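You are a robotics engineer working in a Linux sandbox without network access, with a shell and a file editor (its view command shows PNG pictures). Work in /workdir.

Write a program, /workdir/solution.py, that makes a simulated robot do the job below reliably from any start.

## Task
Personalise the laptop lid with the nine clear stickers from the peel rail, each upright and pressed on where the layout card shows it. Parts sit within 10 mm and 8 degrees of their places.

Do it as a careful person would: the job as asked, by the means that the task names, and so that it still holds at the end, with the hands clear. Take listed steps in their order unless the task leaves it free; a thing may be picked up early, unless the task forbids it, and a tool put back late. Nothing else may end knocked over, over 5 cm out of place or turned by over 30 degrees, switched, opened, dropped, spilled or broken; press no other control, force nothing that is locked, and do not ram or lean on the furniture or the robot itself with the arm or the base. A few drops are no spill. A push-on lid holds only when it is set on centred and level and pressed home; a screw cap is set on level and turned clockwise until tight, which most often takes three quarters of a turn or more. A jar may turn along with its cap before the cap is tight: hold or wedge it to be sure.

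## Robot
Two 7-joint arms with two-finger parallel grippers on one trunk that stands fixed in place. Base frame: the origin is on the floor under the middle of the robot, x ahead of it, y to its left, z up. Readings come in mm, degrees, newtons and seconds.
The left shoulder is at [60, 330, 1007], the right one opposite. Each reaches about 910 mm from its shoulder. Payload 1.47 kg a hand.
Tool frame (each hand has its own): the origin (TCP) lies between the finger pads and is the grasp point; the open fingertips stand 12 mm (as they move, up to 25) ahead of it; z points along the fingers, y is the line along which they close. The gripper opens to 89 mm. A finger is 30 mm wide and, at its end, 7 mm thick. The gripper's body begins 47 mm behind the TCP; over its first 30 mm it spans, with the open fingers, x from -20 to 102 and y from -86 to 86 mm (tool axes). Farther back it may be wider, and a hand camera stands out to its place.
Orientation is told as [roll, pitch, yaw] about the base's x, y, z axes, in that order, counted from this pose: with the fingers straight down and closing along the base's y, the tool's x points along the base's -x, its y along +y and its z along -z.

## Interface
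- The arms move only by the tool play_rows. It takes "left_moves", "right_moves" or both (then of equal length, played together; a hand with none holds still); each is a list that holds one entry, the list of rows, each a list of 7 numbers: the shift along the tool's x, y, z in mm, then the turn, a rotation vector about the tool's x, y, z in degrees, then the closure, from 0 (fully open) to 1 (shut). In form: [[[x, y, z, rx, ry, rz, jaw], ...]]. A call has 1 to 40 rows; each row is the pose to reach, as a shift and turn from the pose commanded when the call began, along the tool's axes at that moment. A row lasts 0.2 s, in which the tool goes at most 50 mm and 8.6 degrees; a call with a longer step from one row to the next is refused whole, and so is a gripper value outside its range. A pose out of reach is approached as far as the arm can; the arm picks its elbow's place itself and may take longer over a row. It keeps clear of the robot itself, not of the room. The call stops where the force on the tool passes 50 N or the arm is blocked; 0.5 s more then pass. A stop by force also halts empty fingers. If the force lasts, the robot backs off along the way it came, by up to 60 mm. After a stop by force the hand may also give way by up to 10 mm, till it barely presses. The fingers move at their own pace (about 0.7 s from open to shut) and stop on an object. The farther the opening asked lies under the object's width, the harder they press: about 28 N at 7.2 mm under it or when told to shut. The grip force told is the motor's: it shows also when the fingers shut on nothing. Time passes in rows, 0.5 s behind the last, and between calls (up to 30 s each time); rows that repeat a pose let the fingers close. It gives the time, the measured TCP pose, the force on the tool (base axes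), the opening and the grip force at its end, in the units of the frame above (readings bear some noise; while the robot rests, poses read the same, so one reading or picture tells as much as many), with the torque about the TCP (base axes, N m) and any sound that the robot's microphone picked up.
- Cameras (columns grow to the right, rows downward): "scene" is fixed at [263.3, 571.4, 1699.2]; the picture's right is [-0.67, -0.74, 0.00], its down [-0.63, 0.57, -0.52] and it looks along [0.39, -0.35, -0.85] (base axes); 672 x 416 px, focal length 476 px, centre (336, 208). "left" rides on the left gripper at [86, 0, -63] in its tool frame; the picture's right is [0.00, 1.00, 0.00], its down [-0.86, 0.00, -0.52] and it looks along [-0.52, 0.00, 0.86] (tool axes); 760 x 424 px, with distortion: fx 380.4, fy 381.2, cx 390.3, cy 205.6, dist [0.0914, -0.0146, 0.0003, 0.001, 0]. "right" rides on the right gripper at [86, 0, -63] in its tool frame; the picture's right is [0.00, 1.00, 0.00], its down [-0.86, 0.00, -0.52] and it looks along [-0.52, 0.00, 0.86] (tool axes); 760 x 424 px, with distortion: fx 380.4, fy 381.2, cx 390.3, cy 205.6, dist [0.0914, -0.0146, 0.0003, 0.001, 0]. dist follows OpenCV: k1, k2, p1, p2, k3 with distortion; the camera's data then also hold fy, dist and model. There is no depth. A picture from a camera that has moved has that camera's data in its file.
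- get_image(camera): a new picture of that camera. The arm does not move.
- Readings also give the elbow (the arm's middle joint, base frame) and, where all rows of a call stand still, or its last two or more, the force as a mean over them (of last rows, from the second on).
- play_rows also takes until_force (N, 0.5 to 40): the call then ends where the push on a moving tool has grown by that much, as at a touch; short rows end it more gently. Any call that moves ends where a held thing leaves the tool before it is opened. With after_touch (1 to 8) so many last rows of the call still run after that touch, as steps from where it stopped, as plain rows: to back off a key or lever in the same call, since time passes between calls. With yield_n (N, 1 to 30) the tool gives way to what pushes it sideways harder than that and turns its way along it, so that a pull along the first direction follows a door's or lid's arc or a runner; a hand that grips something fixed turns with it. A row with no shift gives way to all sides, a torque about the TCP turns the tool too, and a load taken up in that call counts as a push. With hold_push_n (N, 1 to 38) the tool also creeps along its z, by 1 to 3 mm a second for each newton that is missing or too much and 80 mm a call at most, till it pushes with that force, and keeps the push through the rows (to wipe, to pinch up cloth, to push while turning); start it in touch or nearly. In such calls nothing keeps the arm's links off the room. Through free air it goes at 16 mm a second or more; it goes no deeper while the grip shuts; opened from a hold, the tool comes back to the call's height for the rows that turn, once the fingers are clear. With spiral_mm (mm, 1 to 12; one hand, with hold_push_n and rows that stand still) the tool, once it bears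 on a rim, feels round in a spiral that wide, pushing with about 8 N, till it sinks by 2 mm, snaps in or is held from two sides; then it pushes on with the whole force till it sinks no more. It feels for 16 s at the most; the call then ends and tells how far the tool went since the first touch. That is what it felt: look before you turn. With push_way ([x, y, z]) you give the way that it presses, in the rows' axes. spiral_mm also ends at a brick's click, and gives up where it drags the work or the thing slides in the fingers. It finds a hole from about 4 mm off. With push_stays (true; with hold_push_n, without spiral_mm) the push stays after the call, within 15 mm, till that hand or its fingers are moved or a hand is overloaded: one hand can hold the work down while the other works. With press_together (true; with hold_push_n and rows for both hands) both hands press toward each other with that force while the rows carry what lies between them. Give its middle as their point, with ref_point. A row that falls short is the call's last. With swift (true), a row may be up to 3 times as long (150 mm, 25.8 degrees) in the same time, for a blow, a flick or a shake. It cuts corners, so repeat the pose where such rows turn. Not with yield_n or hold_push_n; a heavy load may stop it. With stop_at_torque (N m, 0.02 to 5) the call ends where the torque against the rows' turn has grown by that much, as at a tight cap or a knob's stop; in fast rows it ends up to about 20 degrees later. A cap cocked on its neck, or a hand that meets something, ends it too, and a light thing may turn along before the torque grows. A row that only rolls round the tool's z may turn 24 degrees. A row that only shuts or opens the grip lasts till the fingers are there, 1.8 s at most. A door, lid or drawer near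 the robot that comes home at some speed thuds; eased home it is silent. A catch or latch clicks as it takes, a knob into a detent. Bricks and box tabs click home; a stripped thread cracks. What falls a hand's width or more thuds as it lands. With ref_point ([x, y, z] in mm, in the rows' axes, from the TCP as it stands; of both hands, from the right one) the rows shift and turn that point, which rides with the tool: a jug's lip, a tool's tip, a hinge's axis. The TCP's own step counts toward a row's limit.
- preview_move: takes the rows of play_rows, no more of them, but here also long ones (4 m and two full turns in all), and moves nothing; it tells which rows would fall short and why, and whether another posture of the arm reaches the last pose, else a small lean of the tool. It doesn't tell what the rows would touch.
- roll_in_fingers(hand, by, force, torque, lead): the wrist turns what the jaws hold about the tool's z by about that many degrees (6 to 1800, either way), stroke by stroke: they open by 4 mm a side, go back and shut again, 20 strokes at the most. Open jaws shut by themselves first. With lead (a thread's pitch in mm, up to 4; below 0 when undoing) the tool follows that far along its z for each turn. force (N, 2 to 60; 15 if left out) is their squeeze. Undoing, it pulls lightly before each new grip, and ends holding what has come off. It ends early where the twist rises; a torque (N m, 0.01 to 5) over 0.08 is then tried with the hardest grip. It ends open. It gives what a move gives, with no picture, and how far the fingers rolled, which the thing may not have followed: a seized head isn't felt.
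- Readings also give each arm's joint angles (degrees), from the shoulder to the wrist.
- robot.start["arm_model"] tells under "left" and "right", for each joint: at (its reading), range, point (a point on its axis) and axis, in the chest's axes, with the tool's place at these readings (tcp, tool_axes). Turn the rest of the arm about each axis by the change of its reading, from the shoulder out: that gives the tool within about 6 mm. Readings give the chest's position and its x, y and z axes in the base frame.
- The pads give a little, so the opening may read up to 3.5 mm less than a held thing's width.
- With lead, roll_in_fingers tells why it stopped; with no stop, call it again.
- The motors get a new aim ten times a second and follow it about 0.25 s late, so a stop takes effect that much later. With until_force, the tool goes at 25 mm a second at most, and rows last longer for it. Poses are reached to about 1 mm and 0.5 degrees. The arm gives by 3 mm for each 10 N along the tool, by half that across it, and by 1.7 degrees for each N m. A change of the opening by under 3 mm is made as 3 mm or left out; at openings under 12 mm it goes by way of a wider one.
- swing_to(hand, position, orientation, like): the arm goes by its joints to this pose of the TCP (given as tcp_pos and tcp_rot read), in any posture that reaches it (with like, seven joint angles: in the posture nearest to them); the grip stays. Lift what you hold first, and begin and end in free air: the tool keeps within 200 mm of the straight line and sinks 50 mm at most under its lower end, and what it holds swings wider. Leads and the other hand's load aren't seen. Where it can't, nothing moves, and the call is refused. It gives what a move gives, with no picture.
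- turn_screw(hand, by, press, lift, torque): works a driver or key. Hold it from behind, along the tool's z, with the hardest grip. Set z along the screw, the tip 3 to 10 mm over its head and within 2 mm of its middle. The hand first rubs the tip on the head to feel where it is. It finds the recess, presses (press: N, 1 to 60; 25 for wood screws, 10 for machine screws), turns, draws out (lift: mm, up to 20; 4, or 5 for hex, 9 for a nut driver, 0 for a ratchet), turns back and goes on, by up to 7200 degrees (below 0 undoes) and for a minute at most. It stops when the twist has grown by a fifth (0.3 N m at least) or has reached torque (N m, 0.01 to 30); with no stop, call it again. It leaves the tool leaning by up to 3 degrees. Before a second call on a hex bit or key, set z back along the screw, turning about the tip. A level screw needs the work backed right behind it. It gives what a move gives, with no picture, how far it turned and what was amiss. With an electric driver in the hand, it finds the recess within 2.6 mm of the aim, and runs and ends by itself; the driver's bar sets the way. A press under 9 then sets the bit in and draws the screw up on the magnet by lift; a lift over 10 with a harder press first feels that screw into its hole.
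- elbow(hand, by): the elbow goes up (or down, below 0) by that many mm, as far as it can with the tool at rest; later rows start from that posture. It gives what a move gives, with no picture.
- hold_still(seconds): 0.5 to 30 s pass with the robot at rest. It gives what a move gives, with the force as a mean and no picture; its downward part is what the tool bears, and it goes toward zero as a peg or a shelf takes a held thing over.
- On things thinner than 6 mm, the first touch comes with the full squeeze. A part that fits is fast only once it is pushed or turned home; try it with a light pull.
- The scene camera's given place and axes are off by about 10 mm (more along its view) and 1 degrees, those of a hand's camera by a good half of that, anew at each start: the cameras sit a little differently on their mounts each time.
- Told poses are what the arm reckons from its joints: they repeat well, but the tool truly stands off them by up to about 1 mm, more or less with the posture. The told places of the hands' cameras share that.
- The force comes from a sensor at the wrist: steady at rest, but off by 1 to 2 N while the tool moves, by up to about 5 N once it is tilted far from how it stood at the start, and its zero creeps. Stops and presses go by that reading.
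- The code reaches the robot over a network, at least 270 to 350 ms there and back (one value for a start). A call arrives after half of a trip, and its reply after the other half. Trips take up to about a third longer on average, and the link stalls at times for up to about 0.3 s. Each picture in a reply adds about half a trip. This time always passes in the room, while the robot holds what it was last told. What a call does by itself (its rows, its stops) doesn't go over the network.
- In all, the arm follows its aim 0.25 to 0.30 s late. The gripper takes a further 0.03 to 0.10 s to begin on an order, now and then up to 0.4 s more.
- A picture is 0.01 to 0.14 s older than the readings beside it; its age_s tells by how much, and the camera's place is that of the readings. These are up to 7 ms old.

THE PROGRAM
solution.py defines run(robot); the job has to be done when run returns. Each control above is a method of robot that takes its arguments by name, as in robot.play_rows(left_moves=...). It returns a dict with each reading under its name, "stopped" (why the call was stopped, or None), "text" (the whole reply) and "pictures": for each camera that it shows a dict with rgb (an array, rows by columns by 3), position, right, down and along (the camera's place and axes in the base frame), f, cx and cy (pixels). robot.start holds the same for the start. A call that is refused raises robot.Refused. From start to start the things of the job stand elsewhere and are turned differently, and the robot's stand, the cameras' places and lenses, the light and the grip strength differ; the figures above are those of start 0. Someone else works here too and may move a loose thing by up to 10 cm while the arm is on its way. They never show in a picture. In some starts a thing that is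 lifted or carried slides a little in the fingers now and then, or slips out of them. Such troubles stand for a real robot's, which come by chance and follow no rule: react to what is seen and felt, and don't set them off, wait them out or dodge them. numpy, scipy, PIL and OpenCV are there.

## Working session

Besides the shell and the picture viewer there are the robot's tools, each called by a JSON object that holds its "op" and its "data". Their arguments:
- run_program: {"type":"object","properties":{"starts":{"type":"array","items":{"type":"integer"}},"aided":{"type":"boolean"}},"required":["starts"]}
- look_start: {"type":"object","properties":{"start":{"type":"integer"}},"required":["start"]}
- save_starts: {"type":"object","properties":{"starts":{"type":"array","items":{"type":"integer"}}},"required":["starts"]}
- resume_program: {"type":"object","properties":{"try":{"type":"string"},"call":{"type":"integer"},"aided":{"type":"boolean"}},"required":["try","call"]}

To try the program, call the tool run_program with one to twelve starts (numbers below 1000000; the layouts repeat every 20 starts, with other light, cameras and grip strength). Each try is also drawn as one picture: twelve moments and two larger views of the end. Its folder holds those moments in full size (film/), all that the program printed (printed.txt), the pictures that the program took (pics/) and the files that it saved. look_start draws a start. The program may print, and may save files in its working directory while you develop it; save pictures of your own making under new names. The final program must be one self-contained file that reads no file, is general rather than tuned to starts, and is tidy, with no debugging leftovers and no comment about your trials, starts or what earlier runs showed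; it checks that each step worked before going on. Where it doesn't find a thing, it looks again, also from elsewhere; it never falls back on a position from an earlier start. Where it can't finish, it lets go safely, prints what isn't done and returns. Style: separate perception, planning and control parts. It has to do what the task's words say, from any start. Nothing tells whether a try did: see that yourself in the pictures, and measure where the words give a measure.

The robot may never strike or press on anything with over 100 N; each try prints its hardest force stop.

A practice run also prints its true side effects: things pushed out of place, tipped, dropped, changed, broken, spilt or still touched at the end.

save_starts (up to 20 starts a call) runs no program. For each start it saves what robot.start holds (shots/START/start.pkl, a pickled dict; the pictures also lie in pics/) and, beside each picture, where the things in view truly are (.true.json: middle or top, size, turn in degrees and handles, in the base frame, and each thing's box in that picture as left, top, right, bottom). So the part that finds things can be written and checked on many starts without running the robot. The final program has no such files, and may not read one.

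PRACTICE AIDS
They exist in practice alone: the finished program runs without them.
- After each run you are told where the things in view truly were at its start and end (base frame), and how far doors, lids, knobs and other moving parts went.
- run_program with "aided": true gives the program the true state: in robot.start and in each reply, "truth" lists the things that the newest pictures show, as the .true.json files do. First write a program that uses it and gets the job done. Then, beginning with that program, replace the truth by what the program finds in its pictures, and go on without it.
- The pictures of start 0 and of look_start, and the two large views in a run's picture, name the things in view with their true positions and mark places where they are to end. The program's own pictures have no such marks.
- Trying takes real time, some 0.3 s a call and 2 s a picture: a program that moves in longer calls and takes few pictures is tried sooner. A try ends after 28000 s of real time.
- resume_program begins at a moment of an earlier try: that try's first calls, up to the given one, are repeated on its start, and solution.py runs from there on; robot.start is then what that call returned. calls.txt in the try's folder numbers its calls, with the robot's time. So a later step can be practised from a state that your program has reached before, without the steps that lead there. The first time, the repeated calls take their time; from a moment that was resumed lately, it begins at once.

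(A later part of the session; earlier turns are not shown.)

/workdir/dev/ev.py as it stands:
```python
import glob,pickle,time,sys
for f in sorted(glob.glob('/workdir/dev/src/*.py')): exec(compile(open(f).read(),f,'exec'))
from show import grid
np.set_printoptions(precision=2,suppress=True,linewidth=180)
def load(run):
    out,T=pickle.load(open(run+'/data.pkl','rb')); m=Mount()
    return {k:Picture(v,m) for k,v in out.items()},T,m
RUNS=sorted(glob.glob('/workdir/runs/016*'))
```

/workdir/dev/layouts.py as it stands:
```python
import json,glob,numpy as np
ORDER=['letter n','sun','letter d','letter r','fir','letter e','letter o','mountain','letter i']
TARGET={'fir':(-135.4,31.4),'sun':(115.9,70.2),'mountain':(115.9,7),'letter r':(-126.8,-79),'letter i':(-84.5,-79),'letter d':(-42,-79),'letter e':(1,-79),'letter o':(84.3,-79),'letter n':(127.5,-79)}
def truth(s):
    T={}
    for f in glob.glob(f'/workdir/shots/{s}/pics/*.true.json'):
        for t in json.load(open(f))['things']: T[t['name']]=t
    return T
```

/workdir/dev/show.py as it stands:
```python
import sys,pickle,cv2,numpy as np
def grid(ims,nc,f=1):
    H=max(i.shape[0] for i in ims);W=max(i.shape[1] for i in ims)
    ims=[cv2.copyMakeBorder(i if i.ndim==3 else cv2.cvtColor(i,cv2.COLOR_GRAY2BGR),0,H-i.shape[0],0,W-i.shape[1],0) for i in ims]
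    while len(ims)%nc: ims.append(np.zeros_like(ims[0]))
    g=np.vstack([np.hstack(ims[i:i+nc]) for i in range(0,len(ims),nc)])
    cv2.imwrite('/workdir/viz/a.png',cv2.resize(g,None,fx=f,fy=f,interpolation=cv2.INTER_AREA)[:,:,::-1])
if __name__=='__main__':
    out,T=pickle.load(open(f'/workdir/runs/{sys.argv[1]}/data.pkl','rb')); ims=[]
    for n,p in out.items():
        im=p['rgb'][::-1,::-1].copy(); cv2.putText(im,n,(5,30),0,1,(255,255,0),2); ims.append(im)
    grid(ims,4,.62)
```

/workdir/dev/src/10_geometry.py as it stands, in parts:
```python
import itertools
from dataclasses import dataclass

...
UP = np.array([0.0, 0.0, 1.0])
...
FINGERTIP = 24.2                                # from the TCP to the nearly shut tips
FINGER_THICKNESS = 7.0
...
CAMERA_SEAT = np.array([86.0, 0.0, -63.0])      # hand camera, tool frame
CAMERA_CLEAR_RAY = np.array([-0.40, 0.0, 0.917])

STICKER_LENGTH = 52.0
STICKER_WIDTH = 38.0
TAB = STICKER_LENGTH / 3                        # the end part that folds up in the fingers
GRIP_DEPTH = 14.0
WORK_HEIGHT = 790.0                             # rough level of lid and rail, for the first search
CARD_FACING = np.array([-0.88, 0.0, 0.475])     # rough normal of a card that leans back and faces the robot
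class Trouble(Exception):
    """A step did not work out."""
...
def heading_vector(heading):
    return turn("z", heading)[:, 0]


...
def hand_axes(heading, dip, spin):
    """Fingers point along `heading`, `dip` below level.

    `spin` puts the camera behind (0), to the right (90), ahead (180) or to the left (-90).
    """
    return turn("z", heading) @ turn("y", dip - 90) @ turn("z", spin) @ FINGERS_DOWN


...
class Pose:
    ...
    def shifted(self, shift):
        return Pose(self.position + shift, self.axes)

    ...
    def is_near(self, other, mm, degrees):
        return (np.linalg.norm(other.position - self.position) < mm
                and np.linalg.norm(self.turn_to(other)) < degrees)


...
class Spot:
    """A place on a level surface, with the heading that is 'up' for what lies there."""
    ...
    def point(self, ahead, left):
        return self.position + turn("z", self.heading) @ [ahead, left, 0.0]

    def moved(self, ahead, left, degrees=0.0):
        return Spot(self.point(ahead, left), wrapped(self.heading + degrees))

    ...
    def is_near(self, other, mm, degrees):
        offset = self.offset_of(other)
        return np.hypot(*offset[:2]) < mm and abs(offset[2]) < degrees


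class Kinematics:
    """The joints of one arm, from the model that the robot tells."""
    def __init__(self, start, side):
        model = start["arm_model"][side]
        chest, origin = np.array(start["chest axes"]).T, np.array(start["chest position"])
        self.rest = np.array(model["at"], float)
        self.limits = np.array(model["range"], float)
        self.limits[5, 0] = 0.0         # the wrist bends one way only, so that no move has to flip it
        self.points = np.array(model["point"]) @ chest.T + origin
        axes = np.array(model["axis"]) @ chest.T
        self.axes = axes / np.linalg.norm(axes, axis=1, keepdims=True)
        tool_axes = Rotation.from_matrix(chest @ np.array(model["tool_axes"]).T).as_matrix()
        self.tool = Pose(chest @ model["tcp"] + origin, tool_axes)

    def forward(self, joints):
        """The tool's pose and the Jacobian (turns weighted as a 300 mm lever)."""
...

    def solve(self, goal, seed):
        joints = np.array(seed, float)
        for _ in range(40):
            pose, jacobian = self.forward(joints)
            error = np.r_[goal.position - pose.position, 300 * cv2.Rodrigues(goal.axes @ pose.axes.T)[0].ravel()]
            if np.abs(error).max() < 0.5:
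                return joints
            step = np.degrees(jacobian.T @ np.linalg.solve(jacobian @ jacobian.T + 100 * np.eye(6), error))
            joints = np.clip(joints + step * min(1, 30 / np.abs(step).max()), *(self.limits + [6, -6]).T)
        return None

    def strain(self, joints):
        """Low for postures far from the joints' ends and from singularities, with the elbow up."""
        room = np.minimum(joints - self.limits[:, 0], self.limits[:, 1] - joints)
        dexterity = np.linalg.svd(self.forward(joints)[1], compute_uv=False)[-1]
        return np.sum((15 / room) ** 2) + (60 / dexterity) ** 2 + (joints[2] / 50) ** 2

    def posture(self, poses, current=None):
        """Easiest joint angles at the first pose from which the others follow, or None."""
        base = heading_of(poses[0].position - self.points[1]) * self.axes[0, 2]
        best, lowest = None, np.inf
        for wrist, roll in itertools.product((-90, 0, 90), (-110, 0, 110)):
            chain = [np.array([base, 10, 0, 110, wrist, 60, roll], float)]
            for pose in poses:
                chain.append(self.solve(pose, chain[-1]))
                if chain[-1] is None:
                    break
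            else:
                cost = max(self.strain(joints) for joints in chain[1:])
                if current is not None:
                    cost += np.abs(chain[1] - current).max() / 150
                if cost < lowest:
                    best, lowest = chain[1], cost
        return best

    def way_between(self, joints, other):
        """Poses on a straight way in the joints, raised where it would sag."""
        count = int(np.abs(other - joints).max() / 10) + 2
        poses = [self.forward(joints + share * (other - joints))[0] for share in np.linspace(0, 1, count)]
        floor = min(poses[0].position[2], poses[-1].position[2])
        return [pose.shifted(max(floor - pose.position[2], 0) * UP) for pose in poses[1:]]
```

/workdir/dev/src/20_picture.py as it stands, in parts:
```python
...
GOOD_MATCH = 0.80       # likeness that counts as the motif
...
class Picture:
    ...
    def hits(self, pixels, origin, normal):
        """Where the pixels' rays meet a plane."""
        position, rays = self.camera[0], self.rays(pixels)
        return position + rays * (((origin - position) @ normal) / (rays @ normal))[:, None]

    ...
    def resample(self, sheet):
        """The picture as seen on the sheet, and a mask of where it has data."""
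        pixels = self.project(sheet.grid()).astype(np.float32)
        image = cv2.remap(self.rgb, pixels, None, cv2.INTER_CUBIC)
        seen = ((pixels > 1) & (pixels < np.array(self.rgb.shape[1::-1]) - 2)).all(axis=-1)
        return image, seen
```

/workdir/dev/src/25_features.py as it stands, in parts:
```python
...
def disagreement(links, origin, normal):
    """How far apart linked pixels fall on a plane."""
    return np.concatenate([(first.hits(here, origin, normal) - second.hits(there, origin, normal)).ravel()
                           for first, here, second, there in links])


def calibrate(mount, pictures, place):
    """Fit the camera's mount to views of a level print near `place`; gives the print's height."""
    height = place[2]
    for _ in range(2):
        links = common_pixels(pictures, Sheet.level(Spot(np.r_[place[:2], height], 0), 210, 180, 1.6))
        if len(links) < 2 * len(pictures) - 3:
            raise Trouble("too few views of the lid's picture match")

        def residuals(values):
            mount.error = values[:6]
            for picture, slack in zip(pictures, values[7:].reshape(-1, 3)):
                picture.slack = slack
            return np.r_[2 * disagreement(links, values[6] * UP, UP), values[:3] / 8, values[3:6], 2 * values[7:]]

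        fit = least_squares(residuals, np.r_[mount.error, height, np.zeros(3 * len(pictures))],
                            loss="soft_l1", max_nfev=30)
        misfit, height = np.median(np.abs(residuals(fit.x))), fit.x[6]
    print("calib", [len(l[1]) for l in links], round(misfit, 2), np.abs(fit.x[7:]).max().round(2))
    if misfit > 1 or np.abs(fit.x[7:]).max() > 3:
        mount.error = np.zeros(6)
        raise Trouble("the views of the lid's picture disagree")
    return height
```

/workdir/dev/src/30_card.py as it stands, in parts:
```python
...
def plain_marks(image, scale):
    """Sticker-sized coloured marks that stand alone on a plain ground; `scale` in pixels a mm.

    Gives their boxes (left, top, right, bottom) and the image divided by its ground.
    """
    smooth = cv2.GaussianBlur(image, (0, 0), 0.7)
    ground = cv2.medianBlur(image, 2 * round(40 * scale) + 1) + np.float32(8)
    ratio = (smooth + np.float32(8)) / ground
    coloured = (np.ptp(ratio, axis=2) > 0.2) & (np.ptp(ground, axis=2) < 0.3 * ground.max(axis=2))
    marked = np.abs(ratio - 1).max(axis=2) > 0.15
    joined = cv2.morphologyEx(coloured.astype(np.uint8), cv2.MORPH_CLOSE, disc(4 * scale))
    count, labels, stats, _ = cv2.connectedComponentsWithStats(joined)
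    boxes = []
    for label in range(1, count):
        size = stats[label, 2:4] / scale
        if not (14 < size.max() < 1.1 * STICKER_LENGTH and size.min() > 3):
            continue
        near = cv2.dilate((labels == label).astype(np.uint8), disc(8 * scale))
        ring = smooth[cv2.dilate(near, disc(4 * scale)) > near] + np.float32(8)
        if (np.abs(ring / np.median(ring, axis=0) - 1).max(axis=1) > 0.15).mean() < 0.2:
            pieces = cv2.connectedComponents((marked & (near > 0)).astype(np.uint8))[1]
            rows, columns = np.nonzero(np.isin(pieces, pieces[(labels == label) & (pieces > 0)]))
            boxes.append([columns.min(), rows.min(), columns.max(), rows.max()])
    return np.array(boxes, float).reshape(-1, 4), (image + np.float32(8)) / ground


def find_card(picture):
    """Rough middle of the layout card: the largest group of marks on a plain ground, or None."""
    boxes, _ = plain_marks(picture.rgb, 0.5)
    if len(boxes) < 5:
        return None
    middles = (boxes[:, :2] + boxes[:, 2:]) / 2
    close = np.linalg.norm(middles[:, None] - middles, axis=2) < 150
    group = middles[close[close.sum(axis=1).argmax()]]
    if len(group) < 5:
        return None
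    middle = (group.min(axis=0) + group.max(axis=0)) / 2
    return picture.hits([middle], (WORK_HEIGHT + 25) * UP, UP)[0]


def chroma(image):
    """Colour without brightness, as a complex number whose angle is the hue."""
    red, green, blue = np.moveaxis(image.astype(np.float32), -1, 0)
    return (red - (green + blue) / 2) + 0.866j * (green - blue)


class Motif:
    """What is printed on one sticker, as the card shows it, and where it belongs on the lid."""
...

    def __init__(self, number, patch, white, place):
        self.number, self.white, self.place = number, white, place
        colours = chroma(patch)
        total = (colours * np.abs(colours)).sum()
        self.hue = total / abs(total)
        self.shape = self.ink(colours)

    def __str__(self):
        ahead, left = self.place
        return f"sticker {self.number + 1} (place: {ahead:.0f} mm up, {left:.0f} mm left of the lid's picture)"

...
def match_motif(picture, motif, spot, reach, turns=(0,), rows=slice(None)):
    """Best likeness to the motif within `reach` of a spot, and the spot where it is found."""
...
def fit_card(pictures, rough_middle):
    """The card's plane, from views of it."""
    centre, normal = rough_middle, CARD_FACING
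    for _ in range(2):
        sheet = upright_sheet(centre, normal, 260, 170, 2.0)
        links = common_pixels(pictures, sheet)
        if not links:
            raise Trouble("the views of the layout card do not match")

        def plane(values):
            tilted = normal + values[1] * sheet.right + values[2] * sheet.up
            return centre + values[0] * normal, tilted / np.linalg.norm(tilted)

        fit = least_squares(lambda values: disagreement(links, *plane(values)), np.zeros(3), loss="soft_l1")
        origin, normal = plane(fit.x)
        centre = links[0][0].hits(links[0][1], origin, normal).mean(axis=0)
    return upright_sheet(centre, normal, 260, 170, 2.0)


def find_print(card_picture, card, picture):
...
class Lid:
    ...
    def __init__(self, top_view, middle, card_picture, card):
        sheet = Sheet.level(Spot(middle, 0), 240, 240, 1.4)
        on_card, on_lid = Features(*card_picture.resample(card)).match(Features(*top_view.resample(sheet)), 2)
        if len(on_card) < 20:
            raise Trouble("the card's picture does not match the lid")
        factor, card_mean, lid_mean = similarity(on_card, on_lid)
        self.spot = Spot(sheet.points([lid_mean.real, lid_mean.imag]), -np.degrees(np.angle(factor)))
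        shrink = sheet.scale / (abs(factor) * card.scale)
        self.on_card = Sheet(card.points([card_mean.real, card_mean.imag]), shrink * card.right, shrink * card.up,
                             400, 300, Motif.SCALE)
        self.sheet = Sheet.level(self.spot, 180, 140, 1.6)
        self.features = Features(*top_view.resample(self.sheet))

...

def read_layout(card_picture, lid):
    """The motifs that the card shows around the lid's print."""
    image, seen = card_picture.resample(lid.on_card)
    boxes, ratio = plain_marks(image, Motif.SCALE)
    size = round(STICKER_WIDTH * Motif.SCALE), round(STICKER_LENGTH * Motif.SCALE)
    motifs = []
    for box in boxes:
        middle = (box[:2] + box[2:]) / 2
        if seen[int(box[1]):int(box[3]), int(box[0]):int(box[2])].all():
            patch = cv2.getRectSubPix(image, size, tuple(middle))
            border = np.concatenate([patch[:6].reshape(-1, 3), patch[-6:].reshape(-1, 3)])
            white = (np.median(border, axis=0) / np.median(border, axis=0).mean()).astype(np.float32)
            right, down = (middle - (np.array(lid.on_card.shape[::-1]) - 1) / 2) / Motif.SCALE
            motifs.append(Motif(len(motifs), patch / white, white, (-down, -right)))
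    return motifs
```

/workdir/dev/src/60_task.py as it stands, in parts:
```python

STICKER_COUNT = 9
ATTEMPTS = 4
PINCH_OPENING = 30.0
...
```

View /workdir/viz/a.png

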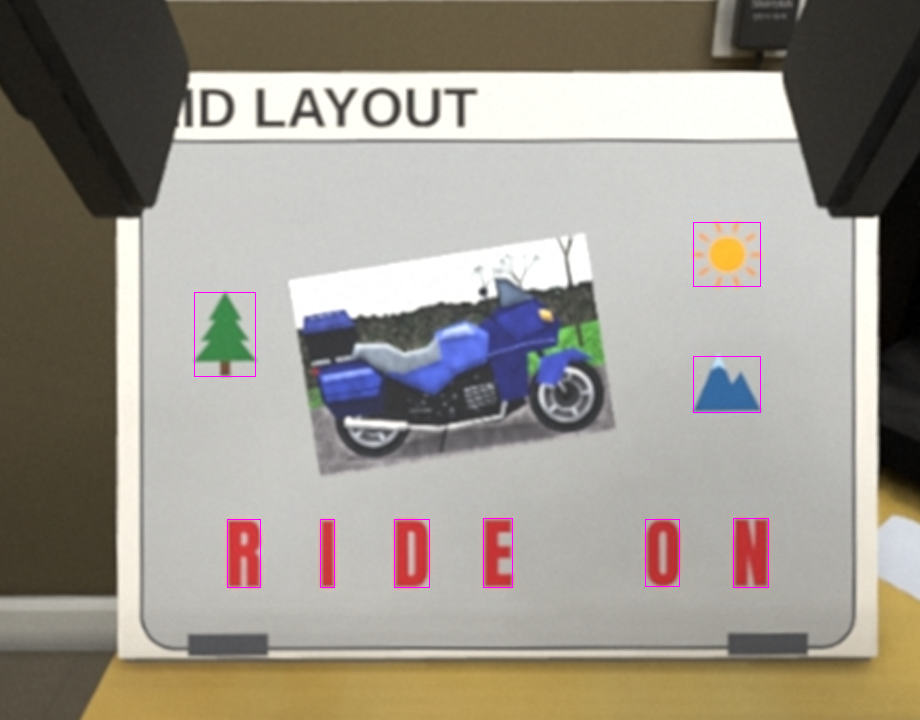

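```bash
cd /workdir/dev; python3 - <<'E'
def edit(p,*pairs):
    s=open(p).read()
    for a,b in pairs:
        assert s.count(a)==1,(p,a,s.count(a))
        s=s.replace(a,b)
    open(p,'w').write(s)

edit('src/10_geometry.py',
('import itertools\nfrom dataclasses','''"""Put the clear stickers from the peel rail on the laptop lid, as the layout card shows them.

The left hand's camera reads the card and ties it to the lid by the print that both show. Each
sticker is pinched at its overhanging end, peeled off, rolled down on its place, released under
pressure and rubbed flat. Where the left arm cannot do both the pick and the laying, the right hand
peels the sticker and hands it over.
"""
import itertools
from collections import Counter
from dataclasses'''),
('GRIP_DEPTH = 14.0\n','GRIP_DEPTH = 13.5                               # how much of the tab the fingers take\nPLACE_TOLERANCE = (10.0, 8.0)\n'),
(s:=open('src/10_geometry.py').read()[open('src/10_geometry.py').read().index('\n    def way_between'):],''),
)

edit('src/25_features.py',
('''def calibrate(mount, pictures, place):
    """Fit the camera's mount to views of a level print near `place`; gives the print's height."""
    height = place[2]
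    for _ in range(2):''','''def calibrate(mount, pictures, place, height_known=False):
    """Fit the camera's mount to views of a level print near `place`; gives the print's height."""
    height = place[2]
    for _ in range(1 if height_known else 2):'''),
('''            return np.r_[2 * disagreement(links, values[6] * UP, UP), values[:3] / 8, values[3:6], 2 * values[7:]]
''','''            return np.r_[2 * disagreement(links, values[6] * UP, UP), 20 * height_known * (values[6] - place[2]),
                         values[:3] / 8, values[3:6], 2 * values[7:]]
'''),
('''    print("calib", [len(l[1]) for l in links], round(misfit, 2), np.abs(fit.x[7:]).max().round(2))
''',''),
)

edit('src/30_card.py',
('''    """Sticker-sized coloured marks that stand alone on a plain ground; `scale` in pixels a mm.

    Gives their boxes (left, top, right, bottom) and the image divided by its ground.
    """''','''    """Boxes (left, top, right, bottom) of sticker-sized coloured marks that stand alone on a plain ground."""'''),
('''    return np.array(boxes, float).reshape(-1, 4), (image + np.float32(8)) / ground''','''    return np.array(boxes, int).reshape(-1, 4)'''),
('boxes, _ = plain_marks(picture.rgb, 0.5)','boxes = plain_marks(picture.rgb, 0.5)'),
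('''        centre = links[0][0].hits(links[0][1], origin, normal).mean(axis=0)
''','''        centre = links[0][0].hits(links[0][1], origin, normal).mean(axis=0)
    if np.percentile(np.abs(fit.fun), 75) > 3:
        raise Trouble("the views of the layout card disagree")
'''),
('400, 300, Motif.SCALE','460, 360, Motif.SCALE'),
('''    def __init__(self, number, patch, white, place):
        self.number, self.white, self.place = number, white, place
        colours = chroma(patch)
''','''    def __init__(self, patch, ground, place):
        self.white, self.place = (ground / ground.mean()).astype(np.float32), place
        colours = chroma(patch / self.white)
'''),
('''f"sticker {self.number + 1} (place: {ahead:.0f} mm up, {left:.0f} mm left of the lid's picture)"''',
 '''f"the sticker for {-left:+.0f} mm across and {ahead:+.0f} mm up from the lid's print"'''),
(open('src/30_card.py').read()[open('src/30_card.py').read().index('def read_layout'):],
'''def read_layout(card_picture, lid):
    """The motifs that the card shows around the lid's print: the marks that share one ground."""
    image, seen = card_picture.resample(lid.on_card)
    seen[[0, -1]] = seen[:, [0, -1]] = False
    middles = [np.array([left + right, top + bottom]) / 2 for left, top, right, bottom in plain_marks(image, Motif.SCALE)
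               if seen[top:bottom + 1, left:right + 1].all()]
    if len(middles) < STICKER_COUNT:
        raise Trouble(f"only {len(middles)} stickers were read off the card")
    size = round(STICKER_WIDTH * Motif.SCALE), round(STICKER_LENGTH * Motif.SCALE)
    patches = [cv2.getRectSubPix(image, size, tuple(middle)) for middle in middles]
    grounds = np.array([np.median(np.concatenate([patch[:6], patch[-6:]]), axis=(0, 1)) for patch in patches])
    oddness = np.abs(grounds / np.median(grounds, axis=0) - 1).max(axis=1)
    chosen = np.argsort(oddness)[:STICKER_COUNT]
    if oddness[chosen].max() > 0.25:
        raise Trouble("not all the marks that were read lie on the card")
    places = ((np.array(lid.on_card.shape) - 1) / 2 - np.array(middles)[:, ::-1]) / Motif.SCALE
    return [Motif(patches[index], grounds[index], places[index]) for index in chosen]


def lies_in_place(picture, motif, place):
    score, seen = match_motif(picture, motif, place, 15, range(-12, 13, 3))
    return score > GOOD_MATCH and seen.is_near(place, *PLACE_TOLERANCE)
'''))
edit('src/10_geometry.py',('STICKER_LENGTH = 52.0','STICKER_COUNT = 9\nSTICKER_LENGTH = 52.0'))
E
cat > src/40_plan.py <<'E'


# ----------------------------------------------------------------------------
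# Planning
# ----------------------------------------------------------------------------

PICK_DIPS = (30, 42)
LAY_DIPS = (95, 92, 100, 105, 110)      # past upright, so that the leading finger lands on the sticker first
MAKESHIFT_LAY_DIPS = (88, 84, 80, 75, 70)
RIGHT_ARM_REST = Pose(np.array([180.0, -830.0, 1070.0]), hand_axes(-80, 90, -90))
MEETING_PLACE = np.array([430.0, 0.0, 1020.0])

# First looks over the table: point looked at, distance, heading of the hand.
CARD_SEARCH = (([740, 310], 520, 0), ([740, 450], 560, 15), ([760, 80], 560, -10), ([720, -200], 560, -30))
RAIL_SEARCH = (([610, -130], 450, -20), ([640, -230], 540, -30), ([520, -80], 540, -20), ([650, 150], 560, 0))

# Views that calibrate the camera over the lid: distance, dip, spin, how far off the middle of the picture.
CALIBRATION_VIEWS = ((300, 80, 25, 0.0), (250, 75, 90, 0.4), (170, 85, 90, -0.5),
                     (260, 62, 180, 0.0), (180, 65, 180, 0.4), (210, 75, 250, 0.5))


def view_of(target, distance, axes, aside=0.0):
    """The pose from which the hand's camera sees the target past the fingers."""
    return Pose(target - axes @ (CAMERA_SEAT + distance * (CAMERA_CLEAR_RAY + [0, aside, 0])), axes)


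def views_of(target, distance, heading, dip, spin, aside=0.0):
    """That pose and stand-ins for it, for the case that it is out of reach."""
    return [view_of(target, distance + lean * 2, hand_axes(heading, dip - lean, spin + more), aside)
            for lean in (0, 10, 20, 30) for more in (0, 12, 25)]


def rail_views(line, left_end, right_end):
    """Choices of poses for close views of a row that reaches so far to the left and right of `line`."""
    middle, quarter = (left_end + right_end) / 2, (left_end - right_end) / 4
    return [views_of(line.point(0, middle + quarter), 250, line.heading, 90, 10),
            views_of(line.point(0, middle - quarter), 270, line.heading - 25, 85, 25),
            views_of(line.point(0, middle - 1.5 * quarter), 300, line.heading - 60, 65, 25)]


def lid_views(point):
    """Choices of poses for wide views of a point on the lid, from several sides on account of glare."""
    return [views_of(point, distance, 0, dip, spin) for distance, dip, spin in ((350, 85, 90), (380, 70, 20), (420, 65, 180))]


def fingertips_at(point, axes):
    return Pose(point - FINGERTIP * axes[:, 2], axes)


def fold_of(sticker):
    """Where the tab at the near end of a sticker folds up."""
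    return sticker.moved(TAB - STICKER_LENGTH / 2, 0)


def pinch_pose(fold, dip, spin, depth=GRIP_DEPTH):
    """The hand's pose when it holds the tab that rises from this fold."""
    axes = hand_axes(fold.heading, dip, spin)
    return fingertips_at(fold.position - (TAB - depth) * axes[:, 2], axes)


class Peel:
    """The way to pinch the end of a sticker that overhangs the rail, and to peel it off."""

    def __init__(self, sticker, dip, spin):
        creep = (dip - PICK_DIPS[0]) / 6        # a steeper pinch draws the tab out a little as it shuts
        self.sticker, grip = sticker, pinch_pose(fold_of(sticker), dip, spin, GRIP_DEPTH + creep)
        along, ahead = grip.axes[:, 2], heading_vector(sticker.heading)
        self.ready = grip.shifted(35 * UP - 45 * along)
        self.entry = self.ready.shifted(50 * UP)
        self.approach = [grip.shifted(-back * along) for back in (30, 15, 0, 0, 0)]
        self.lift = [grip.shifted(up * UP + on * ahead) for up, on in ((5, 0), (15, 3), (40, 10), (80, 10), (115, -10))]
        self.key_poses = [self.entry, grip, self.lift[-1]]


def meeting_poses(side):
    """A hand's poses before and at a hand-over; the sticker stands on edge, so that it cannot droop."""
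    axes = hand_axes(90, 5, 180) if side == "right" else hand_axes(-90, -5, 180)
    meeting = fingertips_at(MEETING_PLACE - (STICKER_LENGTH / 2 - GRIP_DEPTH) * axes[:, 2], axes)
    return [meeting.shifted(-90 * axes[:, 2]), meeting]


@dataclass(frozen=True)
class Fetch:
    """Which hand peels a sticker, and how. After a hand-over the left hand holds it by its upper end."""
    side: str
    dip: float
    spin: float

    @property
    def by_top(self):
        return self.side == "right"

    @property
    def free_rows(self):
        """The rows of the motif that the left hand's fingers leave in view."""
        half = round(STICKER_LENGTH * Motif.SCALE / 2)
        return slice(half, None) if self.by_top else slice(half)


class LayDown:
    """The way to roll a sticker down from its free end, so that no part of it is dragged over the lid."""

    def __init__(self, place, fetch, dip, lid):
        lying = place.moved(0, 0, 180) if fetch.by_top else place
        self.ahead = ahead = heading_vector(lying.heading)
        self.down = down = pinch_pose(fold_of(lying), dip, -fetch.spin if fetch.by_top else fetch.spin)
        arc = []
        for share in np.linspace(1, 0, 8)[:-1]:
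            slopes = np.radians([72 * share, (144 * share + dip) / 3])
            lead = (3 + max(dip - 90, 0)) * share
            arc.append(down.shifted((TAB * (2 - np.cos(slopes).sum()) + lead) * ahead + TAB * np.sin(slopes).sum() * UP))
        lead_in = UP + (1 + max(dip - 90, 0) / 8) * ahead
        self.outlook = view_of(lid.position, 270, down.axes)
        self.hover = down.shifted(90 * UP + 30 * ahead)
        self.roll = [arc[0].shifted(gap * lead_in) for gap in (8, 8, 4)] + arc
        self.roll += [down.shifted(gap * UP + on * ahead) for gap, on in ((9, 2), (5, 0), (2, 0))]
        self.key_poses = [self.outlook, self.hover, arc[0], down, down.shifted(-30 * ahead)]

        # The lower edge of the shut fingertips rubs the middle of the sticker, then its whole face.
        edge, end, side = np.sign(dip - 90) * FINGER_THICKNESS, STICKER_LENGTH / 2 - 4, 4
        stops = ((0, 0), (end, 0), (end, side), (-end, side), (-end, -side), (end, -side))
        self.strokes = [fingertips_at(lying.point(on - edge, left), down.axes) for on, left in stops]


def plan_lay_down(kinematics, place, fetch, lid, dips=LAY_DIPS):
    """The first way to lay the sticker that the arm can reach, or None."""
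    ways = (LayDown(place, fetch, dip, lid) for dip in dips)
    return next((way for way in ways if kinematics.posture(way.key_poses) is not None), None)


def plan_fetch(kinematics, sticker, place, lid, ruled_out):
    """The simplest way to get a sticker into the left hand such that it can then be laid."""
    for lay_dips in (LAY_DIPS, MAKESHIFT_LAY_DIPS):
        for side, spin, dip in itertools.product(("left", "right"), (90, -90), PICK_DIPS):
            fetch = Fetch(side, dip, spin)
            if (fetch not in ruled_out and kinematics[side].posture(Peel(sticker, dip, spin).key_poses) is not None
                    and plan_lay_down(kinematics["left"], place, fetch, lid, lay_dips) is not None):
                return fetch
    raise Trouble("neither hand can reach it")
E
cat > t9.py <<'E'
from ev import *
from layouts import *
st=pickle.load(open('/workdir/shots/0/start.pkl','rb')); K={s:Kinematics(st,s) for s in('left','right')}
print([K[s].posture(meeting_poses(s)) for s in K])
for s in range(20):
    T=truth(s); t=time.time()
    rail=Spot(np.array(T['sticker peel rail']['centre'])*[1,1,0]+810*UP,T['sticker peel rail']['yaw']+90)
    lap=Spot(np.array(T['laptop']['centre'])*[1,1,0]+777.5*UP,T['laptop']['yaw']-90); lid=lap.moved(20.5,22); o=[]
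    for i,k in enumerate(ORDER):
        place=lap.moved(TARGET[k][1],-TARGET[k][0])
        try:
            f=plan_fetch(K,rail.moved(-38,200-50*i),place,lid,()); w=plan_lay_down(K['left'],place,f,lid,LAY_DIPS+MAKESHIFT_LAY_DIPS)
            o.append(f"{f.side[0]}{f.dip}{'+' if f.spin>0 else '-'}{np.degrees(np.arctan2(-w.hover.axes[2,2],w.hover.axes[:,2]@w.ahead)):.0f}")
        except Trouble as e: o.append('NONE')
    print(s,lap.position[:2],rail.position[:2],' '.join(o),round(time.time()-t),flush=True)
E
python3 t9.py
```

```text
[array([   4.81,    5.25,  -13.25,  141.56,   86.38,   99.8 , -146.7 ]), array([   7.25,   -4.81,  -13.61,  141.27,   81.19,   89.88, -136.8 ])]
0 [645. 335.] [ 628. -111.] l30+95 l30+95 l30+95 l30+95 l30+95 l30+95 l30+95 l30+95 l30+95 1
1 [695. 285.] [ 693. -179.] l30+92 r30+100 l30+92 l30+92 l30+92 l30+92 l30+92 NONE r30+95 8
2 [645. 235.] [ 611. -207.] l30+95 r30+95 l30+95 l30+95 l30+95 l30+95 l30+95 l30+95 r30+95 4
3 [695. 335.] [ 638. -166.] l30+92 r30+100 l30+92 l30+92 r30+95 l30+92 l30+92 l30+92 l30+92 7
4 [645. 185.] [ 574. -244.] l30+95 r30+95 l30+95 l30+95 l30+95 l30+95 l30+95 l30+95 r30+95 4
5 [645. 335.] [ 601. -110.] l30+95 l30+95 l30+95 l30+95 l30+95 l30+95 l30+95 l30+95 l30+95 1
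6 [695. 285.] [ 631. -185.] l30+92 r30+100 l30+92 l30+92 l30+92 l30+92 r30+95 r30+95 r30+95 6
7 [695. 335.] [ 639. -130.] l30+92 r30+100 l30+92 l30+92 r30+95 l30+92 l30+92 l30+92 r30+95 9
8 [645. 335.] [ 520. -136.] l30+95 l30+95 l30+95 l30+95 l30+95 l30+95 l30+95 l30+95 l30+95 2
9 [596. 273.] [ 581. -212.] l30+95 l30+95 l30+95 l30+95 l30+95 l30+95 l30+95 l30+95 r30+95 2
10 [695. 285.] [ 648. -166.] l30+92 r30+100 l30+92 l30+92 l30+92 l30+92 l30+92 l30+92 r30+95 6
11 [645. 335.] [ 573. -146.] l30+95 l30+95 l30+95 l30+95 l30+95 l30+95 l30+95 l30+95 r30+95 1
12 [645. 285.] [ 616. -150.] l30+95 l30+92 l30+95 l30+95 l30+95 l30+95 l30+95 l30+95 l30+95 1
13 [695. 335.] [ 625. -164.] l30+92 r30+100 l30+92 l30+92 r30+95 l30+92 l30+92 l30+92 r30+95 6
14 [695. 285.] [ 653. -177.] l30+92 r30+100 l30+92 l30+92 l30+92 l30+92 r30+95 r30+95 r30+95 5
15 [695. 335.] [ 625. -155.] l30+92 r30+100 l30+92 l30+92 r30+95 l30+92 l30+92 l30+92 l30+92 6
16 [695. 235.] [ 664. -229.] l30+92 r30+105 l30+92 l30+92 l30+92 l30+92 l30+92 r30+95 r30+95 4
17 [645. 335.] [ 565. -144.] l30+95 l30+95 l30+95 l30+95 l30+95 l30+95 l30+95 l30+95 l30+95 1
18 [695. 285.] [ 618. -213.] l30+92 r30+100 l30+92 l30+92 l30+92 l30+92 l30+92 l30+92 r30+95 5
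19 [695. 335.] [ 613. -117.] l30+92 r30+100 l30+92 l30+92 r30+95 l30+92 l30+92 l30+92 l30+92 7
```

```bash
cd /workdir/dev; cat > t13.py <<'E'
from ev import *
from layouts import *
st=pickle.load(open('/workdir/shots/0/start.pkl','rb')); K={s:Kinematics(st,s) for s in('left','right')}
R=K['right']
for x in (520,560,600,630,655,700):
  for y in (-250,-329,-380):
    s=Spot(np.array([x,y,810.]),0); o=[]
    for dip in (30,42):
      for spin in (90,-90):
        w=Peel(s,dip,spin); j=R.posture(w.key_poses)
        o.append('None' if j is None else f"{j.round().astype(int).tolist()} {R.strain(j):.0f}")
    print(x,y,*o)
E
python3 t13.py
```

```text
520 -250 [18, -28, -7, 162, -140, 18, -126] 3 [21, -29, -11, 163, -139, 19, 52] 3 [-31, -38, 63, 159, 101, 6, 31] 12 [13, -26, -11, 159, -101, 6, 10] 11
520 -329 [52, -72, -75, 171, -134, 41, 169] 12 [-51, -72, 75, 171, 134, 41, -169] 12 None None
520 -380 [-6, -29, 0, 161, 156, 13, -70] 4 [-11, -29, 6, 162, 152, 14, 116] 3 [30, -36, -56, 159, -105, 6, 160] 13 None
560 -250 [17, -19, -6, 154, -146, 18, -120] 2 [22, -19, -12, 155, -144, 19, 57] 2 None None
560 -329 [64, -74, -79, 164, -136, 47, 169] 10 [-63, -73, 79, 164, 136, 46, -169] 10 None None
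560 -380 [1, -19, -8, 153, 162, 14, -78] 4 [2, -19, -9, 153, 162, 14, 101] 4 [44, -30, -65, 151, -110, 6, 169] 16 None
600 -250 [12, -11, -3, 146, -150, 17, -115] 2 [9, -11, 0, 146, -151, 17, 67] 2 None None
600 -329 [73, -74, -82, 156, -137, 49, 169] 10 [-73, -74, 83, 156, 137, 49, -169] 10 None None
600 -380 [15, -12, -22, 145, 166, 14, -84] 6 [-1, -11, -5, 146, 162, 15, 104] 4 None None
630 -250 [11, -5, -2, 140, -152, 17, -113] 3 [9, -5, 0, 140, -152, 17, 67] 3 None None
630 -329 [80, -74, -84, 151, -137, 50, 169] 10 [-79, -74, 85, 151, 137, 49, -169] 10 None None
630 -380 [24, -6, -30, 140, 166, 14, -82] 6 [-4, -5, -1, 140, 162, 15, 105] 4 None None
655 -250 [9, -1, 0, 135, -153, 16, -112] 3 [-11, -1, 20, 135, -153, 16, 68] 3 None None
655 -329 None None None None
655 -380 [17, -1, -22, 135, 163, 14, -76] 4 None None None
700 -250 [7, 7, 0, 126, -153, 14, -113] 3 [-1, 7, 9, 126, -152, 15, 65] 3 None None
700 -329 [-87, 72, 91, 137, -137, 48, 169] 10 [88, 72, -91, 137, 137, 47, -169] 10 None None
700 -380 [7, 7, -12, 126, 161, 13, -72] 4 [-4, 7, 0, 126, 162, 13, 105] 4 None None
```

```bash
cd /workdir/dev; python3 - <<'E'
p='src/10_geometry.py'; s=open(p).read()
a="        self.limits[5, 0] = 0.0         # the wrist bends one way only, so that no move has to flip it\n"
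b="        self.limits[4], self.limits[5, 0] = (-130, 130), -45       # so that no move has to flip the wrist\n"
assert a in s; open(p,'w').write(s.replace(a,b))
E
python3 t13.py; python3 t9.py
```

```text
520 -250 None None None None
520 -329 None None None None
520 -380 None None None None
560 -250 None None None None
560 -329 None None None None
560 -380 None None None None
600 -250 None None [-51, -18, 56, 156, -29, -16, 131] 5 [-50, -18, 56, 156, -26, -16, -52] 5
600 -329 None None None None
600 -380 None None [-15, -7, -5, 154, -49, -19, 123] 10 [-13, -7, -6, 154, -47, -19, -58] 10
630 -250 None None [-70, -16, 72, 149, -32, -16, 134] 5 [-67, -15, 72, 150, -24, -15, -54] 5
630 -329 None None [-2, -4, 2, 153, 0, -17, 90] 9 [0, -4, 0, 153, 1, -17, -91] 9
630 -380 None None [70, -13, -68, 150, 35, -17, 49] 6 [-21, -2, 3, 148, -48, -18, -56] 13
655 -250 None None [-85, -14, 89, 145, -27, -15, 129] 6 [-88, -8, 103, 145, 24, -15, -97] 11
655 -329 None None [-7, 0, 7, 148, 0, -16, 90] 13 [4, 0, -4, 148, 0, -16, -90] 13
655 -380 None None [-13, 2, -4, 143, -48, -17, 125] 16 [-21, 2, 4, 143, -46, -17, -56] 16
700 -250 None None [53, 11, -39, 136, 27, -13, 78] 7 [63, 15, -64, 133, -45, -13, -36] 5
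700 -329 None None [-1, 7, 2, 139, 3, -14, 88] 10 [3, 7, -4, 139, -2, -14, -88] 10
700 -380 None None [-48, 10, 44, 138, 6, -13, 76] 6 [-47, 10, 42, 138, 2, -13, -100] 6
[array([   4.81,    5.25,  -13.25,  141.56,   86.38,   99.8 , -146.7 ]), array([   7.25,   -4.81,  -13.61,  141.27,   81.19,   89.88, -136.8 ])]
0 [645. 335.] [ 628. -111.] l30+95 l42+95 l30+95 l30+95 l30+95 l30+95 l30+95 l30+95 l30+95 1
1 [695. 285.] [ 693. -179.] l30+92 r30+100 l30+92 l30+92 l30+92 l30+92 l30+92 r42+95 r42+95 5
2 [645. 235.] [ 611. -207.] l30+95 r30+95 l30+95 l30+95 l30+95 l30+95 l30+95 l30+95 NONE 4
3 [695. 335.] [ 638. -166.] l42+92 r30+100 l30+92 l30+92 r30+95 l30+92 l30+92 l30+92 l30+92 5
4 [645. 185.] [ 574. -244.] l30+95 r30+95 l30+95 l30+95 l30+95 l30+95 l30+95 l30+95 NONE 3
5 [645. 335.] [ 601. -110.] l42+95 l42+95 l30+95 l42+95 l30+95 l30+95 l30+95 l30+95 l30+95 1
6 [695. 285.] [ 631. -185.] l30+92 r42+100 l30+92 l30+92 l30+92 l30+92 r42+95 r42+95 r42+95 6
7 [695. 335.] [ 639. -130.] l42+92 r30+100 l30+92 l30+92 r42+95 l30+92 l30+92 l30+92 NONE 6
8 [645. 335.] [ 520. -136.] l30+95 l30+95 l30+95 l30+95 l30+95 l30+95 l30+95 l30+95 l30+95 1
9 [596. 273.] [ 581. -212.] l42+95 l30+95 l30+95 l30+95 l30+95 l30+95 l30+95 l30+95 NONE 2
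10 [695. 285.] [ 648. -166.] l42+92 r30+100 l30+92 l30+92 l30+92 l30+92 l30+92 l30+92 NONE 4
11 [645. 335.] [ 573. -146.] l30+95 l30+95 l30+95 l30+95 l30+95 l30+95 l30+95 l30+95 NONE 2
12 [645. 285.] [ 616. -150.] l42-95 l42+92 l42+95 l30+95 l30+95 l30+95 l30+95 l30+95 l30+95 2
13 [695. 335.] [ 625. -164.] l30+92 r30+100 l30+92 l30+92 r42+95 l30+92 l30+92 l30+92 NONE 7
14 [695. 285.] [ 653. -177.] l30+92 r42+100 l30+92 l30+92 l30+92 l30+92 r42+95 r42+95 r42+95 5
15 [695. 335.] [ 625. -155.] l42+92 r30+100 l30+92 l30+92 r30+95 l30+92 l30+92 l30+92 l30+92 5
16 [695. 235.] [ 664. -229.] l30+92 r30+105 l30+92 l30+92 l30+92 l30+92 l30+92 r42-95 r42+95 5
17 [645. 335.] [ 565. -144.] l42+95 l30+95 l30+95 l30+95 l30+95 l30+95 l30+95 l30+95 l30+95 1
18 [695. 285.] [ 618. -213.] l42+92 r30+100 l30+92 l30+92 l30+92 l30+92 l30+92 l30+92 NONE 6
19 [695. 335.] [ 613. -117.] l42-92 r30+100 l42+92 l30+92 r30+95 l30+92 l30+92 l30+92 l30+92 7
```

```bash
cd /workdir/dev; python3 - <<'E'
p='src/10_geometry.py'; s=open(p).read()
a="        self.limits[5, 0] = 0.0         # the wrist bends one way only, so that no move has to flip it\n"
b="        self.limits[4], self.limits[5, 0] = (-130, 130), -45       # so that no move has to flip the wrist\n"
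s=s.replace(b,a)
old=s[s.index("    def solve(self, goal, seed):"):s.index("    def strain(")]
new='''    def solve(self, goal, seed):
        """Joint angles for a pose, by damped least squares from a seed; or None."""
        joints, (lowest, highest) = np.array(seed, float), (self.limits + [8, -8]).T
        for _ in range(40):
            pose, jacobian = self.forward(joints)
            error = np.r_[goal.position - pose.position, 300 * cv2.Rodrigues(goal.axes @ pose.axes.T)[0].ravel()]
            if np.abs(error).max() < 0.5:
                return joints
            for _ in range(2):
                step = np.degrees(jacobian.T @ np.linalg.solve(jacobian @ jacobian.T + 100 * np.eye(6), error))
                jacobian[:, np.where(step > 0, joints >= highest, joints <= lowest)] = 0
            joints = np.clip(joints + step * 30 / max(np.abs(step).max(), 30), lowest, highest)
        return None

'''
s=s.replace(old,new)
s=s.replace('''        for wrist, roll in itertools.product((-90, 0, 90), (-110, 0, 110)):
            chain = [np.array([base, 10, 0, 110, wrist, 60, roll], float)]''','''        for wrist, roll in itertools.product((-140, -70, 0, 70, 140), (-110, 0, 110)):
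            chain = [np.array([base, 10, 0, 110, wrist, 60 - abs(wrist) / 4, roll], float)]''')
open(p,'w').write(s)
E
python3 t13.py; python3 t9.py
```

```text
520 -250 [18, -28, -7, 162, -140, 18, -126] 3 [29, -30, -20, 164, -136, 22, 45] 3 [-33, -42, 65, 159, 100, 9, 33] 8 [21, -27, -18, 159, -100, 9, 7] 6
520 -329 [-26, -34, 36, 162, 157, 15, -49] 4 [14, -30, -19, 161, -167, 12, 68] 7 [-29, -34, 44, 160, 106, 9, 7] 8 [29, -34, -44, 160, -106, 8, -7] 8
520 -380 [-1, -29, -7, 160, 160, 12, -76] 4 [-5, -29, -1, 161, 156, 13, 109] 4 [-26, -30, 29, 160, 103, 10, -3] 6 [-67, -64, 62, 164, 106, 50, -167] 6
560 -250 [17, -19, -6, 154, -146, 18, -120] 2 [21, -19, -11, 155, -144, 19, 58] 2 [-46, -35, 72, 151, 106, 8, 23] 8 [30, -19, -26, 151, -105, 9, 13] 6
560 -329 [-29, -23, 34, 154, 165, 15, -63] 5 [27, -23, -32, 154, -165, 15, 64] 5 [-42, -26, 53, 152, 111, 8, 0] 8 [42, -27, -53, 152, -111, 9, 0] 7
560 -380 [-46, -27, 44, 157, 143, 24, -42] 3 [-12, -20, 7, 154, 156, 16, 112] 3 [-36, -21, 38, 151, 109, 9, -9] 6 [46, -33, -66, 151, -108, 9, -14] 7
600 -250 [12, -11, -2, 146, -150, 17, -114] 2 [14, -11, -4, 146, -150, 18, 65] 2 [-60, -31, 81, 143, 107, 8, 18] 8 [43, -11, -40, 143, -107, 8, 14] 7
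600 -329 [-40, -15, 43, 146, 167, 15, -67] 7 [-40, -16, 43, 146, 167, 15, 113] 6 [71, -45, -75, 147, -109, 30, 167] 7 [-71, -45, 75, 147, 109, 30, -167] 7
600 -380 [-11, -11, 5, 146, 160, 16, -72] 3 [-12, -11, 6, 146, 159, 16, 108] 3 [-57, -17, 57, 144, 109, 11, -9] 6 [-85, -63, 75, 149, 112, 53, -167] 7
630 -250 [8, -5, 1, 140, -152, 17, -112] 3 [10, -5, -1, 140, -152, 17, 67] 3 [109, 30, -90, 137, 106, 8, 17] 9 [70, -8, -66, 137, -106, 8, 13] 9
630 -329 [-75, -35, 81, 145, 145, 26, -26] 4 [76, -35, -80, 145, -145, 26, 26] 4 [79, -44, -81, 142, -109, 30, 167] 7 [-79, -44, 81, 142, 109, 30, -167] 7
630 -380 [-3, -5, -2, 140, 162, 15, -76] 4 [-5, -5, -1, 140, 162, 15, 105] 4 [-74, -13, 74, 138, 109, 9, -10] 8 [-90, -62, 78, 143, 112, 52, -167] 6
655 -250 [-1, -1, 9, 135, -153, 16, -112] 3 [7, -1, 1, 135, -153, 16, 68] 3 [100, 29, -83, 132, 105, 8, 18] 9 [-80, 9, 84, 133, -104, 9, 11] 8
655 -329 [-83, -36, 87, 140, 144, 26, -24] 4 [83, -33, -87, 140, -145, 25, 27] 4 [86, -43, -86, 137, -108, 29, 167] 8 [-85, -42, 86, 137, 108, 29, -167] 8
655 -380 [-3, -1, -2, 135, 162, 15, -75] 4 [17, -1, -22, 135, 163, 14, 104] 4 [87, 12, -86, 133, 107, 8, -8] 8 [-95, -60, 82, 138, 113, 51, -166] 6
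700 -250 [-3, 7, 10, 126, -151, 15, -115] 3 [-27, 8, 34, 127, -148, 16, 59] 3 [84, 31, -71, 124, 100, 9, 22] 8 [-53, 15, 58, 125, -100, 11, 3] 5
700 -329 [72, 19, -71, 128, 156, 16, -50] 5 [-72, 18, 70, 128, -156, 16, 50] 5 [76, 25, -72, 126, 103, 12, 7] 5 [-75, 24, 72, 126, -103, 12, -7] 5
700 -380 [31, 8, -35, 126, 156, 14, -65] 4 [30, 8, -34, 126, 157, 14, 115] 4 [61, 17, -62, 125, 102, 10, -1] 6 [77, 54, -91, 129, 110, 44, -166] 7
[array([   2.06,    5.2 ,  -10.46,  141.54,   86.27,   99.56, -146.67]), array([   5.04,   -4.77,  -11.46,  141.28,   81.26,   90.06, -136.84])]
0 [645. 335.] [ 628. -111.] l30+95 l30+95 l30+95 l30+95 l30+95 l30+95 l30+95 l30+95 l30+95 3
1 [695. 285.] [ 693. -179.] l30+92 r30+100 l30+92 l30+92 l30+92 l30+92 l30+92 r30+95 r30+95 10
2 [645. 235.] [ 611. -207.] l30+95 r30+95 l30+95 l30+95 l30+95 l30+95 l30+95 l30+95 r30+95 8
3 [695. 335.] [ 638. -166.] l30+92 r30+100 l30+92 l30+92 r30+95 l30+92 l30+92 l30+92 l30+92 13
4 [645. 185.] [ 574. -244.] l30+95 r30+95 l30+95 l30+95 l30+95 l30+95 l30+95 l30+95 r30+95 8
5 [645. 335.] [ 601. -110.] l30+95 l30+95 l30+95 l30+95 l30+95 l30+95 l30+95 l30+95 l30+95 3
6 [695. 285.] [ 631. -185.] l30+92 r30+100 l30+92 l30+92 l30+92 l30+92 r30+95 r30+95 r30+95 11
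7 [695. 335.] [ 639. -130.] l30+92 r30+100 l30+92 l30+92 r30+95 l30+92 l30+92 l30+92 r30+95 12
8 [645. 335.] [ 520. -136.] l30+95 l30+95 l30+95 l30+95 l30+95 l30+95 l30+95 l30+95 l30+95 3
9 [596. 273.] [ 581. -212.] l30+95 l30+95 l30+95 l30+95 l30+95 l30+95 l30+95 l30+95 r30+95 3
10 [695. 285.] [ 648. -166.] l30+92 r30+100 l30+92 l30+92 l30+92 l30+92 l30+92 l30+92 r30+95 7
11 [645. 335.] [ 573. -146.] l30+95 l30+95 l30+95 l30+95 l30+95 l30+95 l30+95 l30+95 r30+95 2
12 [645. 285.] [ 616. -150.] l30+95 l30+92 l30+95 l30+95 l30+95 l30+95 l30+95 l30+95 l30+95 2
13 [695. 335.] [ 625. -164.] l30+92 r30+100 l30+92 l30+92 r30+95 l30+92 l30+92 l30+92 r30+95 10
14 [695. 285.] [ 653. -177.] l30+92 r30+100 l30+92 l30+92 l30+92 l30+92 r30+95 r30+95 r30+95 12
15 [695. 335.] [ 625. -155.] l30+92 r30+100 l30+92 l30+92 r30+95 l30+92 l30+92 l30+92 l30+92 15
16 [695. 235.] [ 664. -229.] l30+92 r30+105 l30+92 l30+92 l30+92 l30+92 l30+92 r30+95 r30+95 15
17 [645. 335.] [ 565. -144.] l30+95 l30+95 l30+95 l30+95 l30+95 l30+95 l30+95 l30+95 l30+95 3
18 [695. 285.] [ 618. -213.] l30+92 r30+100 l30+92 l30+92 l30+92 l30+92 l30+92 l30+92 r30+95 10
19 [695. 335.] [ 613. -117.] l30+92 r30+100 l30+92 l30+92 r30+95 l30+92 l30+92 l30+92 l30+92 12
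```

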